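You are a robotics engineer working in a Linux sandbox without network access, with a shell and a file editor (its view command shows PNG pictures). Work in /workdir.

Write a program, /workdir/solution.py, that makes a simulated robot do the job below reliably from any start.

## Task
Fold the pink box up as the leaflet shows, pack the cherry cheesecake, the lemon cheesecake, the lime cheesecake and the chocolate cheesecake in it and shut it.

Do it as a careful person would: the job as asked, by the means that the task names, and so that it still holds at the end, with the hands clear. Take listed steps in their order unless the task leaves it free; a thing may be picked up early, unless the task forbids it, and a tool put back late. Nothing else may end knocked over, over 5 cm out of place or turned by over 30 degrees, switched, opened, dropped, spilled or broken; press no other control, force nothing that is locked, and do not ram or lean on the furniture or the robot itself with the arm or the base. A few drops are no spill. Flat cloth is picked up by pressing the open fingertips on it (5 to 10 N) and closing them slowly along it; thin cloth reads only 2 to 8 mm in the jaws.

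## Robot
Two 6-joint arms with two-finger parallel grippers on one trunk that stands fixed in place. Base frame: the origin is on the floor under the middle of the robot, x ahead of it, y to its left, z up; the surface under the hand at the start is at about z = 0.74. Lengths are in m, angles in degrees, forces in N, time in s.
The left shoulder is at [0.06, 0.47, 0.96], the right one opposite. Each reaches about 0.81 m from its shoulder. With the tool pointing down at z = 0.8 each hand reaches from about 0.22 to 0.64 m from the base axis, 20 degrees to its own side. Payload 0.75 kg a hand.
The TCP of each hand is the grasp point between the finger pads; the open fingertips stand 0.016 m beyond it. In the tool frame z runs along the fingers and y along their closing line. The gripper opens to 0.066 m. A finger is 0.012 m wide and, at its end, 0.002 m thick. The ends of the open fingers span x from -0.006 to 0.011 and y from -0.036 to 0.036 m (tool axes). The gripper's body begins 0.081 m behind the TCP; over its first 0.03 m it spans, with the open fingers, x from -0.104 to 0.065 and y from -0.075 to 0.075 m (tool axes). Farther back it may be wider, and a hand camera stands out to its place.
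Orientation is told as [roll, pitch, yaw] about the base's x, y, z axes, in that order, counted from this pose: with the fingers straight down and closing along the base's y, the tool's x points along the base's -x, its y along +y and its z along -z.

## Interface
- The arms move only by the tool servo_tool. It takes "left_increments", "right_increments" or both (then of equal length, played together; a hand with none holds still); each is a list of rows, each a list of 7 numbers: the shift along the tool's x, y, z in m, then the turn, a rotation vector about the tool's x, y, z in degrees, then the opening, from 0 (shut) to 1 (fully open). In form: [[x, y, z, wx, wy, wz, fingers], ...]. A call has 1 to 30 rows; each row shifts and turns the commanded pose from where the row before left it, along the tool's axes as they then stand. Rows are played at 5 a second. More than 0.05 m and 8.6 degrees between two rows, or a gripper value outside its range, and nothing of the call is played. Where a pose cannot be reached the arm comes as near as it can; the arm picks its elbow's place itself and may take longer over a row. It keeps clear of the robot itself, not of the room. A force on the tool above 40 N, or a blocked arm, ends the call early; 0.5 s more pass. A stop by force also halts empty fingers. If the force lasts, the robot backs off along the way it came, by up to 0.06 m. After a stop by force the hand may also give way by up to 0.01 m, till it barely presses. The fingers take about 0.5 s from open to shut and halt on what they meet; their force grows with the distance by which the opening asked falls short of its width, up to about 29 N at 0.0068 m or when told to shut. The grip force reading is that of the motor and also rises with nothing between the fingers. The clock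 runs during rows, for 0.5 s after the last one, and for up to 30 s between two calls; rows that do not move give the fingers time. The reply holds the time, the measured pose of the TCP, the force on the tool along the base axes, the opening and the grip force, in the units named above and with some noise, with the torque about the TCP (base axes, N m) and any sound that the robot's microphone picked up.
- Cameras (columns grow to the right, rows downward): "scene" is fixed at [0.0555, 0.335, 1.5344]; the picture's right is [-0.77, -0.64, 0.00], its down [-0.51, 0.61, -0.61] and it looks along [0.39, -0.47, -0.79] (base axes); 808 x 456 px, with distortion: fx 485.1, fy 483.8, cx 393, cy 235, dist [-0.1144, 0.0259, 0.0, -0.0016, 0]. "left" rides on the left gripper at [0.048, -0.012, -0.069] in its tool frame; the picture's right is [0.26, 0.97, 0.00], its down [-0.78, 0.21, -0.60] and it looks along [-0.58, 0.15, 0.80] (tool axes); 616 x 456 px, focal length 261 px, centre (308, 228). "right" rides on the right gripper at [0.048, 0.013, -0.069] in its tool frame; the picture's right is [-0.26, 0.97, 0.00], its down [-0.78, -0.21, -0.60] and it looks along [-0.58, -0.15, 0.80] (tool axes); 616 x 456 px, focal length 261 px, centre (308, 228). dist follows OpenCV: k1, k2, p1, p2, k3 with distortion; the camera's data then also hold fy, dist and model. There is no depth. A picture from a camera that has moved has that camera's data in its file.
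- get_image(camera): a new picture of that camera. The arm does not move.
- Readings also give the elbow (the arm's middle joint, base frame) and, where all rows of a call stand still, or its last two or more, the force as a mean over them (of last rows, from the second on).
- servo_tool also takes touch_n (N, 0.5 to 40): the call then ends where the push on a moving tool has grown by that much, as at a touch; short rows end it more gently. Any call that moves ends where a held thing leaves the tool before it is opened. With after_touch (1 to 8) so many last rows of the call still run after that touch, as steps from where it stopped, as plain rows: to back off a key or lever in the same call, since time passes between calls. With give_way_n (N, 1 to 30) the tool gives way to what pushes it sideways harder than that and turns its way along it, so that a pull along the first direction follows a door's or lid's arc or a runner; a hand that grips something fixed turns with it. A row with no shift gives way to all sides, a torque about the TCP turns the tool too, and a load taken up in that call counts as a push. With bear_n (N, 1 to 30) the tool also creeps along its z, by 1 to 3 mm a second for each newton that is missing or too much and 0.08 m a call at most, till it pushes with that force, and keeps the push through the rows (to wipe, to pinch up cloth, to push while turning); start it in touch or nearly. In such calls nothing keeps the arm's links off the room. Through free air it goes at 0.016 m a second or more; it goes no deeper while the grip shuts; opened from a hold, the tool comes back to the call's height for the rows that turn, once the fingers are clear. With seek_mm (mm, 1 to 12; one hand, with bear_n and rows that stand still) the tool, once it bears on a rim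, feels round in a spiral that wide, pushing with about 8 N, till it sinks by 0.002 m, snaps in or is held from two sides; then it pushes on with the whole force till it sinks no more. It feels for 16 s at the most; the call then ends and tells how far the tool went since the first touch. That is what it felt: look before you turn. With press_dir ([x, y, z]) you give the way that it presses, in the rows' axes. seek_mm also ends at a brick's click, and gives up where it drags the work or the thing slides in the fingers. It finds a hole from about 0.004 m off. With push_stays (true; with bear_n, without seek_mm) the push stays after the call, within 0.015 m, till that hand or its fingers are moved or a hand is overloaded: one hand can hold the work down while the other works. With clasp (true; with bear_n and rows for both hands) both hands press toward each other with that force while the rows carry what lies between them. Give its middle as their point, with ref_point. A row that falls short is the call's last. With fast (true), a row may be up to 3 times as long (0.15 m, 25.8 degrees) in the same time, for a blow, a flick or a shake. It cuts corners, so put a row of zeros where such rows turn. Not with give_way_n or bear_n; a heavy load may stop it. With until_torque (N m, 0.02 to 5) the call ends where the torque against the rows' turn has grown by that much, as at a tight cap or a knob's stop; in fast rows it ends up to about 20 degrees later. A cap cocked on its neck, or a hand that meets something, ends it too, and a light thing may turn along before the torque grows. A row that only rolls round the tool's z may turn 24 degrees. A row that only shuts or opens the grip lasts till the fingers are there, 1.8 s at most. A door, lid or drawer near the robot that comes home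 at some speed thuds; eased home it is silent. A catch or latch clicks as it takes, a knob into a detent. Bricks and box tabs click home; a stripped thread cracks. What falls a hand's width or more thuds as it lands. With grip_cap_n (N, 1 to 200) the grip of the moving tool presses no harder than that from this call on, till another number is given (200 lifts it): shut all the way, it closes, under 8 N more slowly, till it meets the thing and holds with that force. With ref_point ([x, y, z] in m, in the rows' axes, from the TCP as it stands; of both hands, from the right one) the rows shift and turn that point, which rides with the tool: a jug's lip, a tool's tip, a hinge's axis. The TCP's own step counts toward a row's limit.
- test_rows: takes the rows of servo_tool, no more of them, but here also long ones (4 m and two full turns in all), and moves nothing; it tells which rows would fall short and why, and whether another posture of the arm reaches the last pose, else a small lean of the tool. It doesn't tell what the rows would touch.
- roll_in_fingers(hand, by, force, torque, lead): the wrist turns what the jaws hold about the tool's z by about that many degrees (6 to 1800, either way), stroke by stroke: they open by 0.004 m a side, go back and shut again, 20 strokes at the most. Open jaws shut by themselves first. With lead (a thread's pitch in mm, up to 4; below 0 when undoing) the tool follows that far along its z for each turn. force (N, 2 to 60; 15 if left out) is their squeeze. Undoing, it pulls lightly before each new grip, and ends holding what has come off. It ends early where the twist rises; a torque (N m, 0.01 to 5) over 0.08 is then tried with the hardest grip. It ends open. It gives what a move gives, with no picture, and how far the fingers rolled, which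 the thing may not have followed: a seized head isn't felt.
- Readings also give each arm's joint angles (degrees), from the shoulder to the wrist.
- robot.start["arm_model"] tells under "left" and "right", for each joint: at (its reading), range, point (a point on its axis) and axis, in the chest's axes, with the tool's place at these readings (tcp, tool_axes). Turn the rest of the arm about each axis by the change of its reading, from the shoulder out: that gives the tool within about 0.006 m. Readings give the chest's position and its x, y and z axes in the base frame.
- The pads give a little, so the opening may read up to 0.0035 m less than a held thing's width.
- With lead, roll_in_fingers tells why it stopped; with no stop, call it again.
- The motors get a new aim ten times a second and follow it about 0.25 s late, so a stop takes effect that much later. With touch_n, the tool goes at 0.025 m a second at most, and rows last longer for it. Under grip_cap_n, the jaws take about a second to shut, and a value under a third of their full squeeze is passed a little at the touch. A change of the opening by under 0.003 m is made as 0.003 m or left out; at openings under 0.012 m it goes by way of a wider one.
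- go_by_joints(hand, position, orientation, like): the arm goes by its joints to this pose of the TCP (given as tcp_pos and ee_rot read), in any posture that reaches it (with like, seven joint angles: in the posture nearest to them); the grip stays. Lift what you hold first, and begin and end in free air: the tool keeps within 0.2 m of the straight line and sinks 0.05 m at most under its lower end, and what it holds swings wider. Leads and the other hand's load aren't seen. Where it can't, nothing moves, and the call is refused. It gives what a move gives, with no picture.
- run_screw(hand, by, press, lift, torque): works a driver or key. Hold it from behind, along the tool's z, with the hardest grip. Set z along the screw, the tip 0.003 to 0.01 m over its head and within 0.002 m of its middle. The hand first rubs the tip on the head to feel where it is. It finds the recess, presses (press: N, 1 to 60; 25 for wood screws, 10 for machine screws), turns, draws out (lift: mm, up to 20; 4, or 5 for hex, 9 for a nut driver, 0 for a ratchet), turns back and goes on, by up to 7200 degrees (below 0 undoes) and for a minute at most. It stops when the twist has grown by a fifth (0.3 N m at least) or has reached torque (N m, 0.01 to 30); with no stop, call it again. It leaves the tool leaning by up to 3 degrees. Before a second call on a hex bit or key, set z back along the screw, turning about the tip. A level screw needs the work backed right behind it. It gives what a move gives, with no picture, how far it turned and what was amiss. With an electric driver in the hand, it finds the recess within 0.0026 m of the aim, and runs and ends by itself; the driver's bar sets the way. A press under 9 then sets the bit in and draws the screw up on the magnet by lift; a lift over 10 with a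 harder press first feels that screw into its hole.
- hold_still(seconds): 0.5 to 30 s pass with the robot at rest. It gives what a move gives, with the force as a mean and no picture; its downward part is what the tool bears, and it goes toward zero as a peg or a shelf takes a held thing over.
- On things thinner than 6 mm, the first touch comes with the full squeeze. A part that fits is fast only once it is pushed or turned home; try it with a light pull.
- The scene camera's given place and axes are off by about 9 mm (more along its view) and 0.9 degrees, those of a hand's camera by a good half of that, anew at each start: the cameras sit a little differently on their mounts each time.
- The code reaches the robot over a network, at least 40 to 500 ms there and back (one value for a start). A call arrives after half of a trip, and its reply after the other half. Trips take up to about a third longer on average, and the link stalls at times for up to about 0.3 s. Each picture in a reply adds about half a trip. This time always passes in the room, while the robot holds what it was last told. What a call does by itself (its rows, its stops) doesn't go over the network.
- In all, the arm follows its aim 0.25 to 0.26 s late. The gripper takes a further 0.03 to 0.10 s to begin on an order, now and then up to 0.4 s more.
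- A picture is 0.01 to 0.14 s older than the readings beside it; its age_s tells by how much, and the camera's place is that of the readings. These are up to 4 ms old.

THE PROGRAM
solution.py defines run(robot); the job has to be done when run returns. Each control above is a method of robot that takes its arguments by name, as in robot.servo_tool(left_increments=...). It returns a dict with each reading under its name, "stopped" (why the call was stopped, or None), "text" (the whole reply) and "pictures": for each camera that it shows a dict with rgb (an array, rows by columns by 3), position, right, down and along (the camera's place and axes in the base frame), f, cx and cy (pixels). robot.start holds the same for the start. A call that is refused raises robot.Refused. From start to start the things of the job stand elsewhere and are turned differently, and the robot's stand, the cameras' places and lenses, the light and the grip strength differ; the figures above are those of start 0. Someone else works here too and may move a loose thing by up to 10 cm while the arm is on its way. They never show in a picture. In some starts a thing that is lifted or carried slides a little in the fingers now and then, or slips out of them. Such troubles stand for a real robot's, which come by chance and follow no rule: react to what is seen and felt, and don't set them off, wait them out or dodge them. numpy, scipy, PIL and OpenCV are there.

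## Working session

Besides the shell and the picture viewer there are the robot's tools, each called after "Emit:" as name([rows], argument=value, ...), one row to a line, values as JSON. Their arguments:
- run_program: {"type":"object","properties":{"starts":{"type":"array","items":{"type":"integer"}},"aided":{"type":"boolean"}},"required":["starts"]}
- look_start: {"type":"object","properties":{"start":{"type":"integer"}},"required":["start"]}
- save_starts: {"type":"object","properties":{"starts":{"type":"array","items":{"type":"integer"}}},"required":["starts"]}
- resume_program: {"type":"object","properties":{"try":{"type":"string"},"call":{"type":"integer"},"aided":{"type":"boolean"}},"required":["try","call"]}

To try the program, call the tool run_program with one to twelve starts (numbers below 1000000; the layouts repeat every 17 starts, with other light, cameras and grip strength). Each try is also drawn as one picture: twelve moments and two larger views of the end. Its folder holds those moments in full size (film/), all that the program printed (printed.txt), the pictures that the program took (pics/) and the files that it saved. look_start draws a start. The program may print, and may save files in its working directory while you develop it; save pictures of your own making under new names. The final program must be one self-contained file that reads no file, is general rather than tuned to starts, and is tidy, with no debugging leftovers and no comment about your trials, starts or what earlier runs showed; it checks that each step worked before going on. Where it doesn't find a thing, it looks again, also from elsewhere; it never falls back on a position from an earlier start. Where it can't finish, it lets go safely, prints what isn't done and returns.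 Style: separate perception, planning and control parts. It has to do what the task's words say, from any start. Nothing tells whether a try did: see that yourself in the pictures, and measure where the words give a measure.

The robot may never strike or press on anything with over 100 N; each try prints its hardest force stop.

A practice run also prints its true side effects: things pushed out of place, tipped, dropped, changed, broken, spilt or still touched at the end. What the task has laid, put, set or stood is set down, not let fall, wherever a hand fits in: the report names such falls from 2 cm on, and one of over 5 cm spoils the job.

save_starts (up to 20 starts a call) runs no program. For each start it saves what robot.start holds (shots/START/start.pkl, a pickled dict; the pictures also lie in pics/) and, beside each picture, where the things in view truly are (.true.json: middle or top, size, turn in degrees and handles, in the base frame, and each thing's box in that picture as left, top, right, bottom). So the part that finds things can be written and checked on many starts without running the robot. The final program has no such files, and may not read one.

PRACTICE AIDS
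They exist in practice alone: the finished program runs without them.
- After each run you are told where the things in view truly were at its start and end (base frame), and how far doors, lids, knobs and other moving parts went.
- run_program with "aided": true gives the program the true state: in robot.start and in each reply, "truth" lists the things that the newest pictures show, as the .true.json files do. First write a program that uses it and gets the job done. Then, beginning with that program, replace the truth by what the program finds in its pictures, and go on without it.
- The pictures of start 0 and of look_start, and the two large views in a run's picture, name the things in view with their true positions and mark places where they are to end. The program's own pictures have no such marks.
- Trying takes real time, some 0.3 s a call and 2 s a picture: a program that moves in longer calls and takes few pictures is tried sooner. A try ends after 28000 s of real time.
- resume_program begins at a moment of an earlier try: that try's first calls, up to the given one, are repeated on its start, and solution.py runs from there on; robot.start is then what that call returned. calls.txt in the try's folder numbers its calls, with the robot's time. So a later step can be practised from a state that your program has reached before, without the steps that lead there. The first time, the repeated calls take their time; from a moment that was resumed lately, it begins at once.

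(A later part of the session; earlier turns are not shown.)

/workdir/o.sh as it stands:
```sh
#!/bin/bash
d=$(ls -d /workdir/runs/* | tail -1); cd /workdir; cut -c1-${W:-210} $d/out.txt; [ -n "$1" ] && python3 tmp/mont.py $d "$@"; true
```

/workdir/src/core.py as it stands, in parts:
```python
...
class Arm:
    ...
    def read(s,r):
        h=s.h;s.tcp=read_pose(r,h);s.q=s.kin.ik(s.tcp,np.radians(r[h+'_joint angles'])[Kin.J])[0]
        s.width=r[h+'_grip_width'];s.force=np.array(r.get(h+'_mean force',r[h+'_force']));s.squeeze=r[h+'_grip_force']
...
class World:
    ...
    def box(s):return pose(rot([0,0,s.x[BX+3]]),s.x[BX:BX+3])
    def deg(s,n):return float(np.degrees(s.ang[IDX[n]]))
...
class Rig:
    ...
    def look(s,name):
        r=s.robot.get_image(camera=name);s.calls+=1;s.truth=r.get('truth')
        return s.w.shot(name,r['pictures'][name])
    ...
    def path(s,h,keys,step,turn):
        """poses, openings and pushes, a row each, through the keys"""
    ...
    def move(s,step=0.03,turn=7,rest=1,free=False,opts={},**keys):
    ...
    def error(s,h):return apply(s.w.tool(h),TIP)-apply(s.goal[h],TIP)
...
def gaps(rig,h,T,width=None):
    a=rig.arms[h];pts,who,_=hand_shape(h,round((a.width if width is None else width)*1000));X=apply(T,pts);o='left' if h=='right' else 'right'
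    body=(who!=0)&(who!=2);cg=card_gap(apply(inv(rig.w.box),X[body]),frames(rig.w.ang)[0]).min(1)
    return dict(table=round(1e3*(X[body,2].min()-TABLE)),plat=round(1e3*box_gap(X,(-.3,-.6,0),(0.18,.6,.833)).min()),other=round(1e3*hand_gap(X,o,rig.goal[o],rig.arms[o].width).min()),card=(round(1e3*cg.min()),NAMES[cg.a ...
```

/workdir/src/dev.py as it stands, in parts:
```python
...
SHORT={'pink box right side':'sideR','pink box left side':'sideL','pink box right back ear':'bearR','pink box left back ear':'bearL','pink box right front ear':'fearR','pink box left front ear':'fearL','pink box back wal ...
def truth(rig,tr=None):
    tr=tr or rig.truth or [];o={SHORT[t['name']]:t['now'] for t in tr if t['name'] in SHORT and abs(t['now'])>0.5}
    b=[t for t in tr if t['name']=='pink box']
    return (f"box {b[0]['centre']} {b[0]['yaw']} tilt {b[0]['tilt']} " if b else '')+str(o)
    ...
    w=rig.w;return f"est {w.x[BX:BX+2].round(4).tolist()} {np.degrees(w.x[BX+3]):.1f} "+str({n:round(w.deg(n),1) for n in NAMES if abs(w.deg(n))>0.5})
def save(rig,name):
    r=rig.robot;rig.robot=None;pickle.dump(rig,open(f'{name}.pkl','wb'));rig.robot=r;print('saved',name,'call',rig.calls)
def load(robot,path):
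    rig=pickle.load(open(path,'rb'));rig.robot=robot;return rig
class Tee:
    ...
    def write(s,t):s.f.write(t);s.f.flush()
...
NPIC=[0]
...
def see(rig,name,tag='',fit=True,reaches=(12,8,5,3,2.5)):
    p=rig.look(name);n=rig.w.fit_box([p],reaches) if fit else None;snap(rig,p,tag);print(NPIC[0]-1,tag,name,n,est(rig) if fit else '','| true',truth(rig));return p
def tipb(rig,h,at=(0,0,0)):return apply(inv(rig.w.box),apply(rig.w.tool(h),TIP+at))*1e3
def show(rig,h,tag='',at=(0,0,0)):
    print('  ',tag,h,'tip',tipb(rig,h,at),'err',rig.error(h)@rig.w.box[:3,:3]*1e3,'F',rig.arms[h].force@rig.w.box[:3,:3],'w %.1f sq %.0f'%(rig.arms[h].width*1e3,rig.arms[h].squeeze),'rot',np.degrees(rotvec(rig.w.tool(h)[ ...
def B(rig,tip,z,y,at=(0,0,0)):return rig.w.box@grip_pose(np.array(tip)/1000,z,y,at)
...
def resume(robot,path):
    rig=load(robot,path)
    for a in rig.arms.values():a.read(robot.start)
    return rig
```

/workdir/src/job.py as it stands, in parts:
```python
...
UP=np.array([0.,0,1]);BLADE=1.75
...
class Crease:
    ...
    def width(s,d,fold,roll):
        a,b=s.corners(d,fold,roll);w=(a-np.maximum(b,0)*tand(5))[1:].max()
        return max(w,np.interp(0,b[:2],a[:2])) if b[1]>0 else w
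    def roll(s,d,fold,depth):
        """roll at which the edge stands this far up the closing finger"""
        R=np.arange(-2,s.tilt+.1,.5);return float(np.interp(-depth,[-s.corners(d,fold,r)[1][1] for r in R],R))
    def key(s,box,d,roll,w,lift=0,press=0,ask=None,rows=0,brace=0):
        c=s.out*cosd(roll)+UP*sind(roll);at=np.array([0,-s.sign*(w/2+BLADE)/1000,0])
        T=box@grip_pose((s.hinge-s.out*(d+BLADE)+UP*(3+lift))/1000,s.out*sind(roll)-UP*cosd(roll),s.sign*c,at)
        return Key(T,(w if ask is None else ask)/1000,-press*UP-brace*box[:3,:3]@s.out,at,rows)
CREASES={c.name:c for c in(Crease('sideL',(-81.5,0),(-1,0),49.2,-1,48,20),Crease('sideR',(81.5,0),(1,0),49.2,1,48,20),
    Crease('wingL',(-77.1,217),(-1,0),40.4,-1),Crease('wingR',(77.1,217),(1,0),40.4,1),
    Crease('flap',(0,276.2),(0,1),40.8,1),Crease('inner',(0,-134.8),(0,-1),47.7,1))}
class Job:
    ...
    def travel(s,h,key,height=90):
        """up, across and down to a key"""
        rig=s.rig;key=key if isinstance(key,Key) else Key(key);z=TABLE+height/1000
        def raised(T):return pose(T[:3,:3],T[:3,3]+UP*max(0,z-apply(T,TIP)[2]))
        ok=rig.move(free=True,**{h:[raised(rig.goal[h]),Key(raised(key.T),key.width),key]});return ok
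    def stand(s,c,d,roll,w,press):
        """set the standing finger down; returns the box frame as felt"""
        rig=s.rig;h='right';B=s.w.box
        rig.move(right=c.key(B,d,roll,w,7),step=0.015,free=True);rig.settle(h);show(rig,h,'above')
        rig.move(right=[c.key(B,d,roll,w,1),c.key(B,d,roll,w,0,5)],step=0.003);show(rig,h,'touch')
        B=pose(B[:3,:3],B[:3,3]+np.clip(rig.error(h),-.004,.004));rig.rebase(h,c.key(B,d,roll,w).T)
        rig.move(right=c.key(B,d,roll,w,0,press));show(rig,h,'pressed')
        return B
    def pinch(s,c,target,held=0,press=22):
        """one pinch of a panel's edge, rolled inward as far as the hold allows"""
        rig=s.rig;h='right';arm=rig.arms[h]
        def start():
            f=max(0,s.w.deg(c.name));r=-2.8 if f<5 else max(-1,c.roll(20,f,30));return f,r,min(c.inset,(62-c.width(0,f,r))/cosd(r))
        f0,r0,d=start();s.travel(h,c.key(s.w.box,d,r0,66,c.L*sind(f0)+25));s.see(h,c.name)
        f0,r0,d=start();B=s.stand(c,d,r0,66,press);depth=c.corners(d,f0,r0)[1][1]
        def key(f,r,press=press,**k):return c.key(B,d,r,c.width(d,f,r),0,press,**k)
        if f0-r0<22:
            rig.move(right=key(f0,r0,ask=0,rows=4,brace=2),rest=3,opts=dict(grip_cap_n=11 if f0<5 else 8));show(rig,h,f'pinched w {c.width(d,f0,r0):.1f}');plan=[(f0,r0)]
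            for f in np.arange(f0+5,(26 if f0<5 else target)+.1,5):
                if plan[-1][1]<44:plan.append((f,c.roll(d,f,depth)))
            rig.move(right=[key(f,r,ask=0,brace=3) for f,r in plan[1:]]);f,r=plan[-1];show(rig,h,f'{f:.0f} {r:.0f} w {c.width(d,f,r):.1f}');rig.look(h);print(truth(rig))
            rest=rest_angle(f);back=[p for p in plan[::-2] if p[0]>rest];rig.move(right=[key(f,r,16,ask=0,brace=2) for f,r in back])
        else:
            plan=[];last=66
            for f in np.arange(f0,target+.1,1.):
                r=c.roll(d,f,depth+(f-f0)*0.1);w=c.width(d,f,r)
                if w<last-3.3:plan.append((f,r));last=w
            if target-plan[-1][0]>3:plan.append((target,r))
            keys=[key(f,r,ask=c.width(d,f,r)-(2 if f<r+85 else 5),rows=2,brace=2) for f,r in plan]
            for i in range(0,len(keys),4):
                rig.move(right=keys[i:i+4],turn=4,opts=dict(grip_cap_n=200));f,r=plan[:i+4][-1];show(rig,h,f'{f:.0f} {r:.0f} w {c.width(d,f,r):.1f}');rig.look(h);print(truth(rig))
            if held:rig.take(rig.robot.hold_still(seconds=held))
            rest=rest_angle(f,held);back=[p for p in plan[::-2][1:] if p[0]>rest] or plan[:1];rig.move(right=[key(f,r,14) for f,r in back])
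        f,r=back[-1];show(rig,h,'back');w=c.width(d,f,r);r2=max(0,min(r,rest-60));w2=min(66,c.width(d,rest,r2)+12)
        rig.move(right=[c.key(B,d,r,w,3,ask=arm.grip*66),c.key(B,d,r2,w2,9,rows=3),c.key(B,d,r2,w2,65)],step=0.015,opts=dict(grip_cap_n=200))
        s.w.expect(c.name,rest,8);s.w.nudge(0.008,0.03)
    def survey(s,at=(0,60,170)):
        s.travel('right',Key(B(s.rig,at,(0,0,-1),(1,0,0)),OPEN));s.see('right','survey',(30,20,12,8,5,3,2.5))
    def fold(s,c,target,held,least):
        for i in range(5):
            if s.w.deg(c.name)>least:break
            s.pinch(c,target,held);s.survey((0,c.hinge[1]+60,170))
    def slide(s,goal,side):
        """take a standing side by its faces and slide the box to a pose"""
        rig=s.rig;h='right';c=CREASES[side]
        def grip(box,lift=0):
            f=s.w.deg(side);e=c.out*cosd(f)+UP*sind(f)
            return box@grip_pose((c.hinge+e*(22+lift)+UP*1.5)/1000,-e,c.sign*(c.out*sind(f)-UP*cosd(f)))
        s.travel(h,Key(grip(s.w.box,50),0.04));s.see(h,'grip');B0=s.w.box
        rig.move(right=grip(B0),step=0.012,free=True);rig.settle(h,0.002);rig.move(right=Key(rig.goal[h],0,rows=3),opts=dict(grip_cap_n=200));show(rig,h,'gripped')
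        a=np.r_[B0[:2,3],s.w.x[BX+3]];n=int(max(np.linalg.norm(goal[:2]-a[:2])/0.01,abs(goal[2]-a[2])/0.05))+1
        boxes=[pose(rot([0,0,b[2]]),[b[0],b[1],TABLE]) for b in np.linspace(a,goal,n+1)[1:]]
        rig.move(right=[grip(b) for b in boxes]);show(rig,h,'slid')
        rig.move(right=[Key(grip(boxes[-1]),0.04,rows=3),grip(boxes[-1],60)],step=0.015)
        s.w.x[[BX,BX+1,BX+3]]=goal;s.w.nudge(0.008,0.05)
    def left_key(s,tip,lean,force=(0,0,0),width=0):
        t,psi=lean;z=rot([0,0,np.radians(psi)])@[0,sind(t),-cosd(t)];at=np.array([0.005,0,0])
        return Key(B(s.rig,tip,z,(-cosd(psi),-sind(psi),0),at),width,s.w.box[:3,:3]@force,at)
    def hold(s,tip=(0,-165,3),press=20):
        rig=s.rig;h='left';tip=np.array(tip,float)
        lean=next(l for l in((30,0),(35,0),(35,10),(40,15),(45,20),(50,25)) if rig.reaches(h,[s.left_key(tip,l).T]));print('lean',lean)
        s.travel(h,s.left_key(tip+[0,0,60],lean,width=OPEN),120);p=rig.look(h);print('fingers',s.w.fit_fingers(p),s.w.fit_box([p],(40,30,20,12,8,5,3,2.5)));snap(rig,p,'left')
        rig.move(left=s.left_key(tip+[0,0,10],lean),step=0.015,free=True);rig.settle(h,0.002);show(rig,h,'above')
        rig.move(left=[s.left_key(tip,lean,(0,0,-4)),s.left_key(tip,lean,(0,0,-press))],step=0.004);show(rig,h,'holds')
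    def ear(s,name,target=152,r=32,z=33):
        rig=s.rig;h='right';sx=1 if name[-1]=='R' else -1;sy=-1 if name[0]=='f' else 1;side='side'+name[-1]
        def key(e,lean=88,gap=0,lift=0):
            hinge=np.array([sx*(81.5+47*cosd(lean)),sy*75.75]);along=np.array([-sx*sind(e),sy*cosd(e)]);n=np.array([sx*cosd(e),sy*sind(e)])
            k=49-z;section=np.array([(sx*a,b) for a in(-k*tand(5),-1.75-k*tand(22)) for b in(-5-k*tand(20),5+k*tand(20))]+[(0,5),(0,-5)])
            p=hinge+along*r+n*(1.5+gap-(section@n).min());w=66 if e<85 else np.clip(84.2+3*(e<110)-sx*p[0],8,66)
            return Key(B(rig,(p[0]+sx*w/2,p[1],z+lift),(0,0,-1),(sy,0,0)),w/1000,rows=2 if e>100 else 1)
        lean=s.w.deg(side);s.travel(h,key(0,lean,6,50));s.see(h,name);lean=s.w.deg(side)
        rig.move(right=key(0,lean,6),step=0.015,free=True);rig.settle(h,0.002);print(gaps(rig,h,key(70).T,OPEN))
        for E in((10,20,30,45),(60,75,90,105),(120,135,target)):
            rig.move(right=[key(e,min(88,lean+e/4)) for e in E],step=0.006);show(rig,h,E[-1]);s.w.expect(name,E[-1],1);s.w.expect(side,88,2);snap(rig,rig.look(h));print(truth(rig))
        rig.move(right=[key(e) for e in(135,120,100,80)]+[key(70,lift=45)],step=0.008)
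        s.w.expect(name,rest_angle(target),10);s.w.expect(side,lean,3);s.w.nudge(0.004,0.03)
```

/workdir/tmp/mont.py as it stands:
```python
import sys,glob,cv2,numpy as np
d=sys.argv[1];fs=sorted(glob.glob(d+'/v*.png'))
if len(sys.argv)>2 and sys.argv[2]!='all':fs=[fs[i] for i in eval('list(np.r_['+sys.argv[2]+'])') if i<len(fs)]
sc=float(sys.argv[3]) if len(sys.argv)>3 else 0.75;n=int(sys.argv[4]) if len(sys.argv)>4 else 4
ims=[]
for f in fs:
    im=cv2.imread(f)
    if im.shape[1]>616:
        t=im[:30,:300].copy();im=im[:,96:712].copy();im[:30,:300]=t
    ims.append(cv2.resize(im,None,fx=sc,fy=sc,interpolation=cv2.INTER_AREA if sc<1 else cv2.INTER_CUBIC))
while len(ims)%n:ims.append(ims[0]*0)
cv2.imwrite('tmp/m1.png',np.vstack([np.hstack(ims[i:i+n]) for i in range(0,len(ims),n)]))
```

Emit:
resume_program(try="018_start4", call=3, aided=true)

```text
start 4: the program crashed; ended at 354 s after 167 calls; force stops 0; side effects: cake box inner is still touched; picture: runs/021_start4/film.png
truly, at the start (base frame, m): pink box middle [0.416, -0.178, 0.741], turned -168.0 degrees; cherry cheesecake middle [0.618, 0.057, 0.762], turned 82.0 degrees; pink box inside top [0.417, -0.18, 0.743], turned -168.0 degrees; lemon cheesecake middle [0.539, 0.069, 0.762], turned 132.0 degrees; lime cheesecake middle [0.459, 0.08, 0.762], turned -178.0 degrees; chocolate cheesecake middle [0.38, 0.091, 0.762], turned -128.0 degrees; pink box right side middle [0.313, -0.2, 0.741], turned to -0.0 degrees (shut 90.0, open 0.0); pink box inner wall middle [0.383, -0.022, 0.741], turned to 0.0 degrees (shut 90.0, open 0.0); pink box right back ear middle [0.334, -0.301, 0.741], turned to 0.0 degrees (shut 90.0, open 0.0); cake board middle [0.499, 0.074, 0.745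], turned 82.0 degrees; pink box back wall middle [0.438, -0.279, 0.741], turned to -0.0 degrees (shut 90.0, open 0.0); pink box wall top middle [0.389, -0.049, 0.741], turned to -0.0 degrees (shut 90.0, open 0.0); pink box right front ear middle [0.291, -0.097, 0.741], turned to -0.0 degrees (shut 90.0, open 0.0); pink box front wall middle [0.395, -0.076, 0.741], turned to -0.0 degrees (shut 90.0, open 0.0); pink box left side middle [0.52, -0.156, 0.741], turned to -0.0 degrees (shut 90.0, open 0.0); pink box right lid wing middle [0.365, -0.399, 0.741], turned to 0.0 degrees (shut 90.0, open 0.0)
truly, at the end (base frame, m): pink box middle [0.445, -0.195, 0.741], turned 180.0 degrees; cherry cheesecake middle [0.618, 0.057, 0.762], turned 82.0 degrees; pink box inside top [0.445, -0.197, 0.743], turned 180.0 degrees; lemon cheesecake middle [0.539, 0.069, 0.762], turned 132.0 degrees; lime cheesecake middle [0.459, 0.08, 0.762], turned -178.0 degrees; chocolate cheesecake middle [0.38, 0.091, 0.762], turned -128.0 degrees; pink box inner wall middle [0.446, -0.036, 0.741], turned to 0.1 degrees (shut 90.0, open 0.0); pink box wall top middle [0.446, -0.064, 0.741], turned to -0.0 degrees (shut 90.0, open 0.0); pink box front wall middle [0.446, -0.092, 0.741], turned to -0.0 degrees (shut 90.0, open 0.0); pink box right front ear middle [0.355, -0.09, 0.764], turned to -0.9 degrees (shut 90.0, open 0.0); pink box left front ear middle [0.535, -0.091, 0.765], turned to -0.7 degrees (shut 90.0, open 0.0); cake board middle [0.499, 0.074, 0.745], turned 82.0 degrees; pink box right side middle [0.355, -0.195, 0.765], turned to 69.8 degrees (shut 90.0, open 0.0); pink box left side middle [0.535, -0.196, 0.765], turned to 70.6 degrees (shut 90.0, open 0.0); pink box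 right back ear middle [0.354, -0.298, 0.764], turned to -0.9 degrees (shut 90.0, open 0.0); pink box back wall middle [0.445, -0.299, 0.741], turned to -0.0 degrees (shut 90.0, open 0.0)
truly, parts that move: pink box right side turns from 90 (shut) to 0 (open) degrees: -0 at the start, -0 to 119.1 on the way, 69.8 at the end; pink box inner wall turns from 90 (shut) to 0 (open) degrees: 0 at the start, -0.1 to 0.1 on the way, 0.1 at the end; pink box right back ear turns from 90 (shut) to 0 (open) degrees: 0 at the start, -1 to 0.3 on the way, -0.9 at the end; pink box back wall turns from 90 (shut) to 0 (open) degrees: -0 at the start, -0 to 0.3 on the way, -0 at the end; pink box wall top turns from 90 (shut) to 0 (open) degrees: -0 at the start, -0.2 to -0 on the way, -0 at the end; pink box right front ear turns from 90 (shut) to 0 (open) degrees: -0 at the start, -1 to 0.3 on the way, -0.9 at the end; pink box front wall turns from 90 (shut) to 0 (open) degrees: -0 at the start, -0 to 1 on the way, -0 at the end; pink box left side turns from 90 (shut) to 0 (open) degrees: -0 at the start, -0 to 127.3 on the way, 70.6 at the end
Traceback (most recent call last):
  File "solution.py", line 7, in run
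    for n in('fearR','fearL'):j.ear(n);j.survey((0,60,200))
                              ~~~~~^^^
  File "/workdir/src/job.py", line 106, in ear
    lean=s.w.deg(side);s.travel(h,key(0,lean,6,50));s.see(h,name);lean=s.w.deg(side)
                       ~~~~~~~~^^^^^^^^^^^^^^^^^^^^
  File "/workdir/src/job.py", line 34, in travel
    ok=rig.move(free=True,**{h:[raised(rig.goal[h]),Key(raised(key.T),key.width),key]});return ok
  File "/workdir/src/core.py", line 213, in move
    q0={h:s.arms[h].q.copy() for h in keys};R={h:s.rows(h,s.path(h,k if isinstance(k,list) else [k],step,turn)) for h,k in keys.items()}
                                                 ~~~~~~^^^^^^^^^^^^^^^^^^^^^^^^^^^^^^^^^^^^^^^^^^^^^^^^^^^^^^^^
  File "/workdir/src/core.py", line 205, in rows
    for T,g,push in path:Q.append(s.joints(h,T,Q[-1]))
                                  ~~~~~~~~^^^^^^^^^^^
  File "/workdir/src/core.py", line 180, in joints
    if err>2e-3:raise Unreachable(f'{h} cannot reach {T[:3,3].round(3)} {err:.3f}')
                ^^^^^^^^^^^^^^^^^^^^^^^^^^^^^^^^^^^^^^^^^^^^^^^^^^^^^^^^^^^^^^^^^^^
core.Unreachable: right cannot reach [ 0.3 -0.1  0.9] 0.010
```

```bash
cd /workdir; W=190 ./o.sh 14:30 0.6 4 | grep -v "above\|touch\|pressed\|back"
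```

```text
0 sideL right (97, 114) est [0.4083, -0.1753] 191.7 {} | true box [0.416, -0.178, 0.741] -168.0 tilt 0 {}
   pinched w 62.0 right tip [-101.2    1.2    1.4] err [-1.7 -0.1 -0.3] F [-12.7  -3.7  17.5] w 61.9 sq 11 rot [ 0.   0.3 -0.1]
   25 17 w 60.6 right tip [-98.7   2.5  11.8] err [-1.3  1.3 -0.6] F [-11.5  -3.   17.3] w 60.5 sq 9 rot [ 0.2 -0.2 -0.5]
box [0.417, -0.178, 0.741] -168.0 tilt 0 {'sideL': 24.7}
1 survey right (177, 214) est [0.4157, -0.1724] 190.7 {'sideL': 8.5} | true box [0.425, -0.175, 0.741] -169.0 tilt 0 {'sideL': 8.6}
2 sideL right (100, 107) est [0.4157, -0.1718] 190.6 {'sideL': 8.5} | true box [0.425, -0.175, 0.741] -169.0 tilt 0 {'sideL': 8.6}
   pinched w 62.0 right tip [-99.7   0.8   2.3] err [-0.1  0.3 -0.3] F [-4.5 -1.8 19. ] w 62.1 sq 6 rot [-0.  -0.2  0.2]
   69 46 w 53.4 right tip [-87.8   2.7  23. ] err [-1.2  2.1 -0.6] F [-9.5 -0.9 22.7] w 52.1 sq 7 rot [ 0.1  0.1 -0.2]
box [0.424, -0.175, 0.741] -169.0 tilt 0 {'sideL': 68.2}
3 survey right (183, 231) est [0.4059, -0.1756] 190.7 {'sideL': 34.2} | true box [0.413, -0.178, 0.741] -169.0 tilt 0 {'sideL': 34.2, 'front': 0.8}
4 sideL right (99, 123) est [0.405, -0.1762] 190.6 {'sideL': 32.5} | true box [0.413, -0.178, 0.741] -169.0 tilt 0 {'sideL': 34.2, 'front': 0.8}
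   67 18 w 49.1 right tip [-83.8   0.6   9.8] err [ 0.3  0.3 -1.1] F [-7.4 -4.2 20.1] w 46.1 sq 0 rot [ 0.  -0.6 -0.2]
box [0.414, -0.178, 0.741] -169.0 tilt 0 {'sideL': 72.4, 'front': 0.8}
   98 33 w 34.5 right tip [-74.8   1.1  11.6] err [ 0.2  0.8 -1.4] F [-2.9 -3.4 18.6] w 30.2 sq 0 rot [-0.  -0.3 -0.3]
box [0.414, -0.178, 0.741] -169.0 tilt 0 {'sideL': 104.4, 'front': 0.8}
   120 39 w 20.1 right tip [-68.7   1.    9.2] err [-0.6  0.7 -1. ] F [-6.7 -2.1 16. ] w 16.9 sq 0 rot [-0.2 -0.2 -0.2]
box [0.414, -0.178, 0.741] -169.0 tilt 0 {'sideL': 127.3, 'front': 0.6}
   138 -2 w 21.0 right tip [-71.1   0.3   2.7] err [0.1 0.  0.3] F [ 2.3  1.7 21.2] w 19.6 sq 8 rot [0.2 0.1 0.2]
box [0.411, -0.179, 0.741] -169.0 tilt 0 {'sideL': 89.3, 'fearL': -1.4, 'bearL': -1.2}
5 survey right (165, 209) est [0.3991, -0.1774] 190.8 {'sideL': 68.1} | true box [0.407, -0.181, 0.741] -169.0 tilt 0 {'bearL': -1.2, 'sideL': 69.6, 'fearL': -1.3}
6 sideL right (65, 92) est [0.3988, -0.1782] 190.7 {'sideL': 67.9} | true box [0.407, -0.181, 0.741] -169.0 tilt 0 {'sideL': 69.6, 'fearL': -1.3, 'bearL': -1.2}
   91 27 w 37.1 right tip [-79.3   0.9  11.4] err [-1.8  0.6 -1.6] F [-10.6  -4.5  16.8] w 31.9 sq 0 rot [-0.3 -0.  -0.4]
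box [0.41, -0.18, 0.741] -169.0 tilt 0 {'sideL': 98.4, 'fearL': -1.2, 'bearL': -1.2}
   114 34 w 22.7 right tip [-71.8   1.5   9.7] err [-1.5  1.1 -1.5] F [-10.3  -4.   16.4] w 19.1 sq 0 rot [-0.1 -0.3 -0.3]
box [0.409, -0.181, 0.741] -169.0 tilt 0 {'sideL': 121.3, 'fearL': -1.2, 'bearL': -1.2}
   138 -2 w 21.0 right tip [-72.    0.7   2.9] err [-0.3  0.3 -0.5] F [ 2.3  1.3 21.6] w 19.9 sq 9 rot [ 0.1 -0.   0.1]
box [0.406, -0.182, 0.741] -169.0 tilt 0 {'sideL': 89.7, 'fearL': -0.9, 'bearL': -1.0}
7 survey right (172, 212) est [0.3922, -0.1795] 191.2 {'sideL': 73.8} | true box [0.4, -0.184, 0.741] -168.0 tilt 0 {'bearL': -0.9, 'sideL': 72.0, 'fearL': -0.9}
8 grip right (63, 102) est [0.3937, -0.1792] 191.3 {'sideL': 73.7} | true box [0.4, -0.184, 0.741] -168.0 tilt 0 {'sideL': 72.0, 'fearL': -0.9, 'bearL': -0.9}
   gripped right tip [-88.2   0.1  23.9] err [-0.5  0.1  1.3] F [-6.1 -2.3 -0.2] w 2.0 sq 22 rot [-0.1  0.2 -0.1]
   slid right tip [-94.9  28.1  23.9] err [-0.  -1.9  1.3] F [-8.8 -4.2 -0.1] w 2.0 sq 22 rot [-0.   0.1  0.2]
9 survey right (167, 214) est [0.404, -0.1886] 180.3 {'sideL': 73.7} | true box [0.411, -0.194, 0.742] -179.0 tilt 0 {'bearL': -0.9, 'sideL': 72.0, 'fearL': -0.9}
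saved sideL call 80
10 sideR right (107, 117) est [0.4051, -0.1902] 180.4 {'sideL': 73.6} | true box [0.411, -0.194, 0.742] -179.0 tilt 0 {'sideL': 72.0, 'fearL': -0.9, 'bearL': -0.9}
   pinched w 62.0 right tip [101.9  -0.2   1. ] err [ 3.8  0.2 -0.4] F [ 7.6  2.6 22.1] w 60.1 sq 10 rot [ 0.1 -0.5 -0.2]
   25 17 w 60.6 right tip [99.9 -0.7 11.7] err [ 3.8 -0.2 -0.5] F [ 9.8  2.5 22.1] w 58.6 sq 9 rot [ 0.3 -0.4  0. ]
box [0.409, -0.194, 0.741] -179.0 tilt 0 {'sideR': 24.8, 'sideL': 71.9, 'fearL': -0.9, 'bearL': -0.9}
11 survey right (155, 215) est [0.4081, -0.1896] 180.6 {'sideR': 8.3, 'sideL': 73.5} | true box [0.415, -0.194, 0.741] -179.0 tilt 0 {'bearL': -0.9, 'sideL': 71.7, 'sideR': 8.5, 'fearL': -0.
12 sideR right (105, 113) est [0.4095, -0.1907] 180.6 {'sideR': 7.8, 'sideL': 73.5} | true box [0.415, -0.194, 0.741] -179.0 tilt 0 {'sideR': 8.5, 'sideL': 71.7, 'fearL': -0.9, 'bearL': -0.9
   pinched w 62.0 right tip [98.4  0.7  2.3] err [-0.3  0.5  0.1] F [ 4.   2.2 20.6] w 60.8 sq 7 rot [-0.  -0.1  0.2]
   68 46 w 53.6 right tip [85.7  0.5 23.3] err [-0.1  0.2 -0. ] F [ 8.6  4.1 23. ] w 52.5 sq 6 rot [-0.4 -0.   0.3]
box [0.415, -0.194, 0.741] -179.0 tilt 0 {'sideR': 68.1, 'sideL': 71.7, 'fearL': -0.9, 'bearL': -0.9}
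13 survey right (155, 199) est [0.4207, -0.1906] 180.3 {'sideR': 31.9, 'sideL': 73.5} | true box [0.429, -0.193, 0.741] -180.0 tilt 0 {'bearL': -0.9, 'sideL': 71.3, 'sideR': 33.1, 'front': 1
14 sideR right (109, 122) est [0.4225, -0.1914] 180.2 {'sideR': 31.2, 'sideL': 73.5} | true box [0.429, -0.193, 0.741] -180.0 tilt 0 {'sideR': 33.1, 'front': 1.0, 'sideL': 71.3, 'fearL': -0.
   66 18 w 50.1 right tip [89.2  2.3 10.7] err [ 3.1  0.5 -0.4] F [ 6.7  2.5 20.2] w 48.4 sq 1 rot [-0.2 -0.1  0.3]
box [0.427, -0.194, 0.741] -179.0 tilt 0 {'sideR': 62.3, 'front': 0.7, 'sideL': 71.3, 'fearL': -0.9, 'bearL': -0.9}
   97 33 w 35.9 right tip [80.8  2.3 12.7] err [ 3.6  0.5 -0.8] F [ 8.1  3.1 20.8] w 31.6 sq 0 rot [ 0.2 -0.3  0.1]
box [0.428, -0.194, 0.741] -180.0 tilt 0 {'sideR': 95.0, 'front': 0.7, 'sideL': 71.2, 'fearL': -0.9, 'bearL': -0.9}
   120 41 w 21.4 right tip [73.7  2.2  9.7] err [ 3.6  0.4 -1.1] F [ 9.   3.5 20.6] w 16.6 sq 0 rot [ 0.  -0.1  0.3]
box [0.428, -0.194, 0.741] -180.0 tilt 0 {'sideR': 119.1, 'front': 0.7, 'sideL': 71.2, 'fearL': -0.9, 'bearL': -0.9}
   138 -2 w 21.0 right tip [75.5  3.2  2.1] err [ 2.5  1.4 -0.2] F [ 1.2 -3.8 20.6] w 16.3 sq 1 rot [ 0.  -0.5 -0.3]
box [0.428, -0.194, 0.741] -180.0 tilt 0 {'sideR': 81.7, 'front': 0.6, 'sideL': 71.2, 'fearL': -0.9, 'bearL': -0.9}
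15 survey right (156, 194) est [0.4288, -0.1914] 179.6 {'sideR': 64.1, 'sideL': 73.4} | true box [0.436, -0.194, 0.741] 180.0 tilt 0 {'sideR': 64.1, 'bearL': -0.9, 'sideL': 71.1, 'fearL': -0
16 sideR right (94, 118) est [0.4293, -0.1923] 179.6 {'sideR': 63.4, 'sideL': 73.4} | true box [0.436, -0.194, 0.741] 180.0 tilt 0 {'sideR': 64.1, 'sideL': 71.1, 'fearL': -0.8, 'bearL': -0.9
   87 25 w 38.6 right tip [84.8  2.7 10.5] err [ 5.2  1.8 -0.7] F [11.3  5.7 22.6] w 33.1 sq 0 rot [ 0.5 -0.7  0.3]
box [0.428, -0.195, 0.741] -180.0 tilt 0 {'sideR': 91.7, 'sideL': 71.0, 'fearL': -0.8, 'bearL': -0.9}
   111 33 w 24.0 right tip [77.3  2.3  8.9] err [ 5.3  1.4 -1. ] F [12.   6.3 23.8] w 19.1 sq 0 rot [ 0.5 -0.9  0.4]
box [0.428, -0.195, 0.741] -180.0 tilt 0 {'sideR': 115.2, 'sideL': 71.0, 'fearL': -0.8, 'bearL': -0.9}
   138 -2 w 21.0 right tip [78.7  2.6  2.3] err [5.9 1.7 0.3] F [ 3.4 -2.4 23.1] w 18.7 sq 6 rot [ 0.1 -1.1 -0.5]
box [0.429, -0.195, 0.741] -180.0 tilt 0 {'sideR': 89.8, 'sideL': 71.0, 'fearL': -0.8, 'bearL': -0.9}
17 survey right (163, 197) est [0.4341, -0.1913] 179.5 {'sideR': 66.5, 'sideL': 73.3} | true box [0.44, -0.195, 0.741] 180.0 tilt 0 {'sideR': 66.7, 'bearL': -0.8, 'sideL': 70.8, 'fearL': -0.
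18 sideR right (91, 114) est [0.4342, -0.1921] 179.5 {'sideR': 66.1, 'sideL': 73.3} | true box [0.44, -0.195, 0.741] 180.0 tilt 0 {'sideR': 66.7, 'sideL': 70.8, 'fearL': -0.8, 'bearL': -0.8}
   89 26 w 37.9 right tip [82.   0.7 10.7] err [ 4.5  1.6 -1.2] F [12.2  5.6 23.8] w 33.0 sq 0 rot [ 0.7 -0.3  0.2]
box [0.433, -0.195, 0.741] -180.0 tilt 0 {'sideR': 94.4, 'sideL': 70.7, 'fearL': -0.8, 'bearL': -0.8}
   113 34 w 23.1 right tip [75.1  0.4  9.2] err [ 5.1  1.3 -1.1] F [12.3  6.3 23.5] w 18.9 sq 0 rot [ 0.6 -0.6  0.4]
box [0.434, -0.195, 0.741] -180.0 tilt 0 {'sideR': 117.7, 'sideL': 70.7, 'fearL': -0.8, 'bearL': -0.8}
   138 -2 w 21.0 right tip [76.8  0.6  2.1] err [ 5.7  1.5 -0.3] F [ 5.4  0.6 25.6] w 19.9 sq 8 rot [ 0.4 -0.8 -0.5]
box [0.435, -0.195, 0.741] -180.0 tilt 0 {'sideR': 90.5, 'fearR': -1.0, 'bearR': -1.0, 'sideL': 70.7, 'fearL': -0.8, 'bearL': -0.8}
19 survey right (141, 200) est [0.4386, -0.1905] 179.5 {'sideR': 70.3, 'sideL': 73.3} | true box [0.444, -0.194, 0.741] 180.0 tilt 0 {'bearR': -0.9, 'sideR': 69.9, 'bearL': -0.8, 'sideL': 70
saved sideR call 165
lean (30, 0)
fingers 0.9736842105263158 (143, 228)
   holds left tip [  -1.4 -160.5    5.7] err [-1.4  0.2  0.2] F [-1.9  2.4 25.4] w 0.0 sq 17 rot [0.2 0.1 0.1]
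saved hold call 170
```

```bash
cd /workdir; python3 - <<'E'
s=open('src/job.py').read()
s=s.replace("r=c.roll(d,f,depth+(f-f0)*0.1);w=","r=np.interp(f,(f0,min(target,c.tilt+90)),(r0,min(c.tilt,target-50)));w=")
s=s.replace("r=-2.8 if f<5 else max(-1,c.roll(20,f,30))","r=-2.8 if f<5 else max(-1,(f-40)*0.45)")
a=s.index("            keys=[key(f,r,ask=c.width");b=s.index("            if held:")
s=s[:a]+"""            rig.move(right=[key(f,r,ask=c.width(d,f,r)-(1 if f<r+85 else 2+(f-r-85)/8),brace=2) for f,r in plan],turn=4,opts=dict(grip_cap_n=200));f,r=plan[-1];show(rig,h,f'{f:.0f} {r:.0f} w {c.width(d,f,r):.1f}');rig.look(h);print(truth(rig))
"""+s[b:]
s=s.replace("rig.move(right=[c.key(B,d,r,w,3,ask=arm.grip*66),c.key(B,d,r2,w2,9,rows=3)","w=min(66,max(w,arm.width*1000)+4);w2=max(w,w2)\n        rig.move(right=[c.key(B,d,r,w,0,6,rows=2),c.key(B,d,r,w,4),c.key(B,d,r2,w2,9,rows=3)")
for t in("show(rig,h,'above')","show(rig,h,'touch')","show(rig,h,'pressed')","show(rig,h,'back')","show(rig,h,f'pinched w {c.width(d,f0,r0):.1f}')","show(rig,h,'gripped')","show(rig,h,'slid')"):s=s.replace(';'+t,'')
s=s.replace("(0,0,-1),(sy,0,0))","(0,0,-1),(FLIP,0,0))").replace("UP=np","FLIP=1;UP=np")
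s=s.replace("    def ear(s,name,target=152,r=32,z=33):\n        rig=s.rig;h='right';sx","    def ear_key(s,name,r=32,z=33):\n        rig=s.rig;sx")
s=s.replace("        lean=s.w.deg(side);s.travel(h,key(0,lean,6,50))","        return key\n    def ear(s,name,target=152):\n        rig=s.rig;h='right';side='side'+name[-1];key=s.ear_key(name)\n        lean=s.w.deg(side);s.travel(h,key(0,lean,6,50))")
open('src/job.py','w').write(s)
d=open('src/dev.py').read()
a=d.index("def truth");b=d.index("def save")
d=d[:a]+'''def brief(o):return ' '.join(f'{n} {v:.0f}' for n,v in sorted(o.items()) if abs(v)>2)
def truth(rig,tr=None):
    tr=tr or rig.truth or [];o={SHORT[t['name']]:t['now'] for t in tr if t['name'] in SHORT}
    b=[t for t in tr if t['name']=='pink box']
    return (f"T({b[0]['centre'][0]*1e3:.0f} {b[0]['centre'][1]*1e3:.0f} {b[0]['yaw']%360:.0f}{' tilt %d'%b[0]['tilt'] if b[0]['tilt'] else ''}) " if b else 'T ')+brief(o)
def est(rig):
    w=rig.w;return f"E({w.x[BX]*1e3:.0f} {w.x[BX+1]*1e3:.0f} {np.degrees(w.x[BX+3]):.0f}) "+brief({n:w.deg(n) for n in NAMES})
'''+d[b:]
d=d.replace("print(NPIC[0]-1,tag,name,n,est(rig) if fit else '','| true',truth(rig))","print(NPIC[0]-1,tag,name[0],'%d/%d'%n if fit else '',est(rig) if fit else '','|',truth(rig))")
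a=d.index("def show");b=d.index("def B(")
d=d[:a]+'''def ints(v):return '['+' '.join('%.0f'%x for x in v)+']'
def show(rig,h,tag='',at=(0,0,0)):
    R=rig.w.box[:3,:3];print(' ',tag,h[0],'tip',ints(tipb(rig,h,at)),'err',ints(rig.error(h)@R*1e3),'F',ints(rig.arms[h].force@R),'w %.1f sq %.0f'%(rig.arms[h].width*1e3,rig.arms[h].squeeze))
'''+d[b:]
open('src/dev.py','w').write(d)
E
cat > tmp/chk.py <<'E'
import sys;sys.path.insert(0,'/workdir/src')
import job;from job import *
rig=load(None,'runs/021_start4/hold.pkl');j=Job(rig);rig.w.x[BX]=0.41
for lean,tip in(((30,0),(0,-165,3)),((40,0),(0,-170,3)),((45,20),(0,-170,3))):
  rig.goal['left']=j.left_key(np.array(tip),lean).T
  for job.FLIP in(1,-1):
    print(lean,job.FLIP,[[gaps(rig,'right',j.ear_key(n)(e).T,j.ear_key(n)(e).width)['other'] for e in(0,45,75,100,150)] for n in('fearR','fearL')])
E
python3 tmp/chk.py
```

```text
(30, 0) 1 [[28, 6, 0, 9, 27], [28, 6, 0, 9, 27]]
(30, 0) -1 [[27, 6, 1, 10, 26], [28, 6, 1, 10, 35]]
(40, 0) 1 [[28, 16, 24, 22, 27], [28, 16, 21, 22, 27]]
(40, 0) -1 [[28, 17, 25, 25, 45], [28, 17, 21, 33, 52]]
(45, 20) 1 [[18, 16, 18, 12, 27], [37, 30, 34, 18, 21]]
(45, 20) -1 [[23, 17, 25, 27, 43], [37, 31, 35, 40, 62]]
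```

```bash
cd /workdir; python3 - <<'E'
s=open('src/job.py').read()
s=s.replace("((30,0),(35,0),(35,10),(40,15),(45,20),(50,25))","((40,0),(42,10),(45,20),(50,25))").replace("tip=(0,-165,3)","tip=(0,-168,3)").replace("FLIP=1;","").replace("(FLIP,0,0)","(1,0,0)")
s=s.replace(";print(gaps(rig,h,key(70).T,OPEN))","")
open('src/job.py','w').write(s)
E
cat > solution.py <<'E'
import sys;sys.path.insert(0,'/workdir/src')
from job import *
def run(robot):
    rig=resume(robot,'/workdir/runs/018_start4/a.pkl');w=rig.w;j=Job(rig);h='right';goal=np.array([0.405,-0.19,np.pi])
    j.fold(CREASES['sideL'],138,20,72);j.slide(goal,'sideL');j.survey();save(rig,'sideL')
    j.fold(CREASES['sideR'],138,20,72);save(rig,'sideR');j.hold();save(rig,'hold')
    for n in('fearR','fearL'):j.ear(n);j.survey((0,60,200))
E
```

```text
(no output)
```

Emit:
resume_program(try="018_start4", call=3, aided=true)

```text
start 4: the program crashed; ended at 211 s after 105 calls; force stops 0; side effects: cake box inner is still touched; picture: runs/022_start4/film.png
truly, at the start (base frame, m): pink box middle [0.416, -0.178, 0.741], turned -168.0 degrees; cherry cheesecake middle [0.618, 0.057, 0.762], turned 82.0 degrees; pink box inside top [0.417, -0.18, 0.743], turned -168.0 degrees; lemon cheesecake middle [0.539, 0.069, 0.762], turned 132.0 degrees; lime cheesecake middle [0.459, 0.08, 0.762], turned -178.0 degrees; chocolate cheesecake middle [0.38, 0.091, 0.762], turned -128.0 degrees; pink box right side middle [0.313, -0.2, 0.741], turned to -0.0 degrees (shut 90.0, open 0.0); pink box inner wall middle [0.383, -0.022, 0.741], turned to 0.0 degrees (shut 90.0, open 0.0); pink box right back ear middle [0.334, -0.301, 0.741], turned to 0.0 degrees (shut 90.0, open 0.0);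 cake board middle [0.499, 0.074, 0.745], turned 82.0 degrees; pink box back wall middle [0.438, -0.279, 0.741], turned to -0.0 degrees (shut 90.0, open 0.0); pink box wall top middle [0.389, -0.049, 0.741], turned to -0.0 degrees (shut 90.0, open 0.0); pink box right front ear middle [0.291, -0.097, 0.741], turned to -0.0 degrees (shut 90.0, open 0.0); pink box front wall middle [0.395, -0.076, 0.741], turned to -0.0 degrees (shut 90.0, open 0.0); pink box left side middle [0.52, -0.156, 0.741], turned to -0.0 degrees (shut 90.0, open 0.0); pink box right lid wing middle [0.365, -0.399, 0.741], turned to 0.0 degrees (shut 90.0, open 0.0)
truly, at the end (base frame, m): pink box middle [0.438, -0.191, 0.742], turned -177.0 degrees; cherry cheesecake middle [0.618, 0.057, 0.762], turned 82.0 degrees; pink box inside top [0.438, -0.193, 0.743], turned -177.0 degrees; lemon cheesecake middle [0.539, 0.069, 0.762], turned 132.0 degrees; lime cheesecake middle [0.459, 0.08, 0.762], turned -178.0 degrees; chocolate cheesecake middle [0.38, 0.091, 0.762], turned -128.0 degrees; pink box inner wall middle [0.429, -0.033, 0.741], turned to 0.5 degrees (shut 90.0, open 0.0); pink box wall top middle [0.431, -0.06, 0.741], turned to 0.3 degrees (shut 90.0, open 0.0); pink box front wall middle [0.432, -0.088, 0.742], turned to -1.0 degrees (shut 90.0, open 0.0); pink box right front ear middle [0.346, -0.091, 0.766], turned to 0.6 degrees (shut 90.0, open 0.0); pink box left front ear middle [0.517, -0.082, 0.767], turned to -0.6 degrees (shut 90.0, open 0.0); cake board middle [0.499, 0.074, 0.745], turned 82.0 degrees; pink box right side middle [0.352, -0.196, 0.766], turned to 79.0 degrees (shut 90.0, open 0.0); pink box left side middle [0.523, -0.187, 0.766], turned to 82.2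 degrees (shut 90.0, open 0.0); pink box right back ear middle [0.357, -0.299, 0.765], turned to -1.1 degrees (shut 90.0, open 0.0); pink box back wall middle [0.444, -0.295, 0.742], turned to 0.1 degrees (shut 90.0, open 0.0)
truly, parts that move: pink box right side turns from 90 (shut) to 0 (open) degrees: -0 at the start, -0 to 133.5 on the way, 79 at the end; pink box inner wall turns from 90 (shut) to 0 (open) degrees: 0 at the start, 0 to 0.7 on the way, 0.5 at the end; pink box right back ear turns from 90 (shut) to 0 (open) degrees: 0 at the start, -1.3 to 0.3 on the way, -1.1 at the end; pink box back wall turns from 90 (shut) to 0 (open) degrees: -0 at the start, -0 to 0.4 on the way, 0.1 at the end; pink box wall top turns from 90 (shut) to 0 (open) degrees: -0 at the start, -0.3 to 0.3 on the way, 0.3 at the end; pink box right front ear turns from 90 (shut) to 0 (open) degrees: -0 at the start, -0.2 to 11 on the way, 0.6 at the end; pink box front wall turns from 90 (shut) to 0 (open) degrees: -0 at the start, -1.2 to 0.5 on the way, -1 at the end; pink box left side turns from 90 (shut) to 0 (open) degrees: -0 at the start, -0 to 135.9 on the way, 82.2 at the end
Traceback (most recent call last):
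  File "solution.py", line 7, in run
    for n in('fearR','fearL'):j.ear(n);j.survey((0,60,200))
                              ~~~~~^^^
  File "/workdir/src/job.py", line 108, in ear
    lean=s.w.deg(side);s.travel(h,key(0,lean,6,50));s.see(h,name);lean=s.w.deg(side)
                       ~~~~~~~~^^^^^^^^^^^^^^^^^^^^
  File "/workdir/src/job.py", line 34, in travel
    ok=rig.move(free=True,**{h:[raised(rig.goal[h]),Key(raised(key.T),key.width),key]});return ok
  File "/workdir/src/core.py", line 213, in move
    q0={h:s.arms[h].q.copy() for h in keys};R={h:s.rows(h,s.path(h,k if isinstance(k,list) else [k],step,turn)) for h,k in keys.items()}
                                                 ~~~~~~^^^^^^^^^^^^^^^^^^^^^^^^^^^^^^^^^^^^^^^^^^^^^^^^^^^^^^^^
  File "/workdir/src/core.py", line 205, in rows
    for T,g,push in path:Q.append(s.joints(h,T,Q[-1]))
                                  ~~~~~~~~^^^^^^^^^^^
  File "/workdir/src/core.py", line 180, in joints
    if err>2e-3:raise Unreachable(f'{h} cannot reach {T[:3,3].round(3)} {err:.3f}')
                ^^^^^^^^^^^^^^^^^^^^^^^^^^^^^^^^^^^^^^^^^^^^^^^^^^^^^^^^^^^^^^^^^^^
core.Unreachable: right cannot reach [ 0.5 -0.1  0.9] 0.013
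```

```bash
cd /workdir; W=150 ./o.sh 15:27 0.6 4
```

```text
0 sideL r 97/114 E(408 -175 192)  | T(416 -178 192) 
  25 17 w 60.6 r tip [-100 2 12] err [-1 1 -1] F [-12 -3 18] w 58.2 sq 10
T(417 -178 192) sideL 24
1 survey r 184/229 E(403 -177 192) sideL 8 | T(411 -180 192) sideL 8
2 sideL r 96/105 E(403 -177 192) sideL 8 | T(411 -180 192) sideL 8
  68 46 w 53.6 r tip [-89 2 23] err [-1 1 -1] F [-8 -0 22] w 52.0 sq 6
T(411 -180 192) sideL 67
3 survey r 182/238 E(393 -180 192) sideL 31 | T(399 -183 192) sideL 31
4 sideL r 104/121 E(392 -181 192) sideL 30 | T(399 -183 192) sideL 31
  138 48 w 13.2 r tip [-66 2 8] err [-1 2 -1] F [-9 -1 22] w 10.4 sq 0
T(395 -185 192) bearL -2 fearL -2 sideL 135
5 survey r 181/209 E(382 -182 192) sideL 84 | T(389 -187 192) sideL 83
6 grip r 59/95 E(382 -182 192) sideL 84 | T(389 -187 192) sideL 83
7 survey r 180/212 E(403 -190 180) sideL 84 | T(410 -195 181) sideL 83
saved sideL call 53
8 sideR r 105/111 E(405 -192 180) sideL 84 | T(410 -195 181) sideL 83
  25 17 w 60.6 r tip [100 1 11] err [2 0 -1] F [5 -0 19] w 58.1 sq 9
T(408 -196 181) sideL 83 sideR 24
9 survey r 183/213 E(404 -191 180) sideL 84 sideR 8 | T(410 -195 181) sideL 83 sideR 8
10 sideR r 104/113 E(405 -191 180) sideL 84 sideR 7 | T(410 -195 181) sideL 83 sideR 8
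  67 46 w 53.8 r tip [87 2 23] err [0 1 -1] F [8 3 22] w 52.3 sq 6
T(410 -195 181) sideL 83 sideR 66
11 survey r 173/211 E(409 -191 180) sideL 84 sideR 32 | T(414 -195 181) sideL 83 sideR 32
12 sideR r 110/121 E(410 -192 180) sideL 84 sideR 31 | T(414 -195 181) sideL 83 sideR 32
  138 48 w 13.2 r tip [71 1 7] err [5 1 -2] F [10 3 24] w 9.4 sq 0
T(418 -195 181) sideL 82 sideR 130
13 survey r 181/198 E(419 -189 180) sideL 84 sideR 78 | T(426 -194 180) sideL 82 sideR 77
saved sideR call 92
lean (40, 0)
fingers 0.9605263157894737 (155, 217)
  holds l tip [1 -163 7] err [1 1 1] F [-0 0 23] w 0.0 sq 18
saved hold call 96
15 fearR r 56/69 E(423 -192 180) sideL 84 sideR 78 | T(426 -194 180) sideL 82 sideR 77
  45 r tip [106 -109 33] err [2 -0 -0] F [6 6 2] w 65.3 sq 0
T(426 -194 180) fearR 11 sideL 82 sideR 104
  105 r tip [73 -83 34] err [4 -4 1] F [-1 -6 -1] w 37.8 sq 0
T(428 -194 181) sideL 82 sideR 134
  152 r tip [77 -53 33] err [3 -3 0] F [-2 -6 -1] w 20.7 sq 0
T(428 -194 181) sideL 82 sideR 118
19 survey r 173/192 E(431 -190 183) fearR 97 sideL 84 sideR 79 | T(438 -191 183) sideL 82 sideR 79
```

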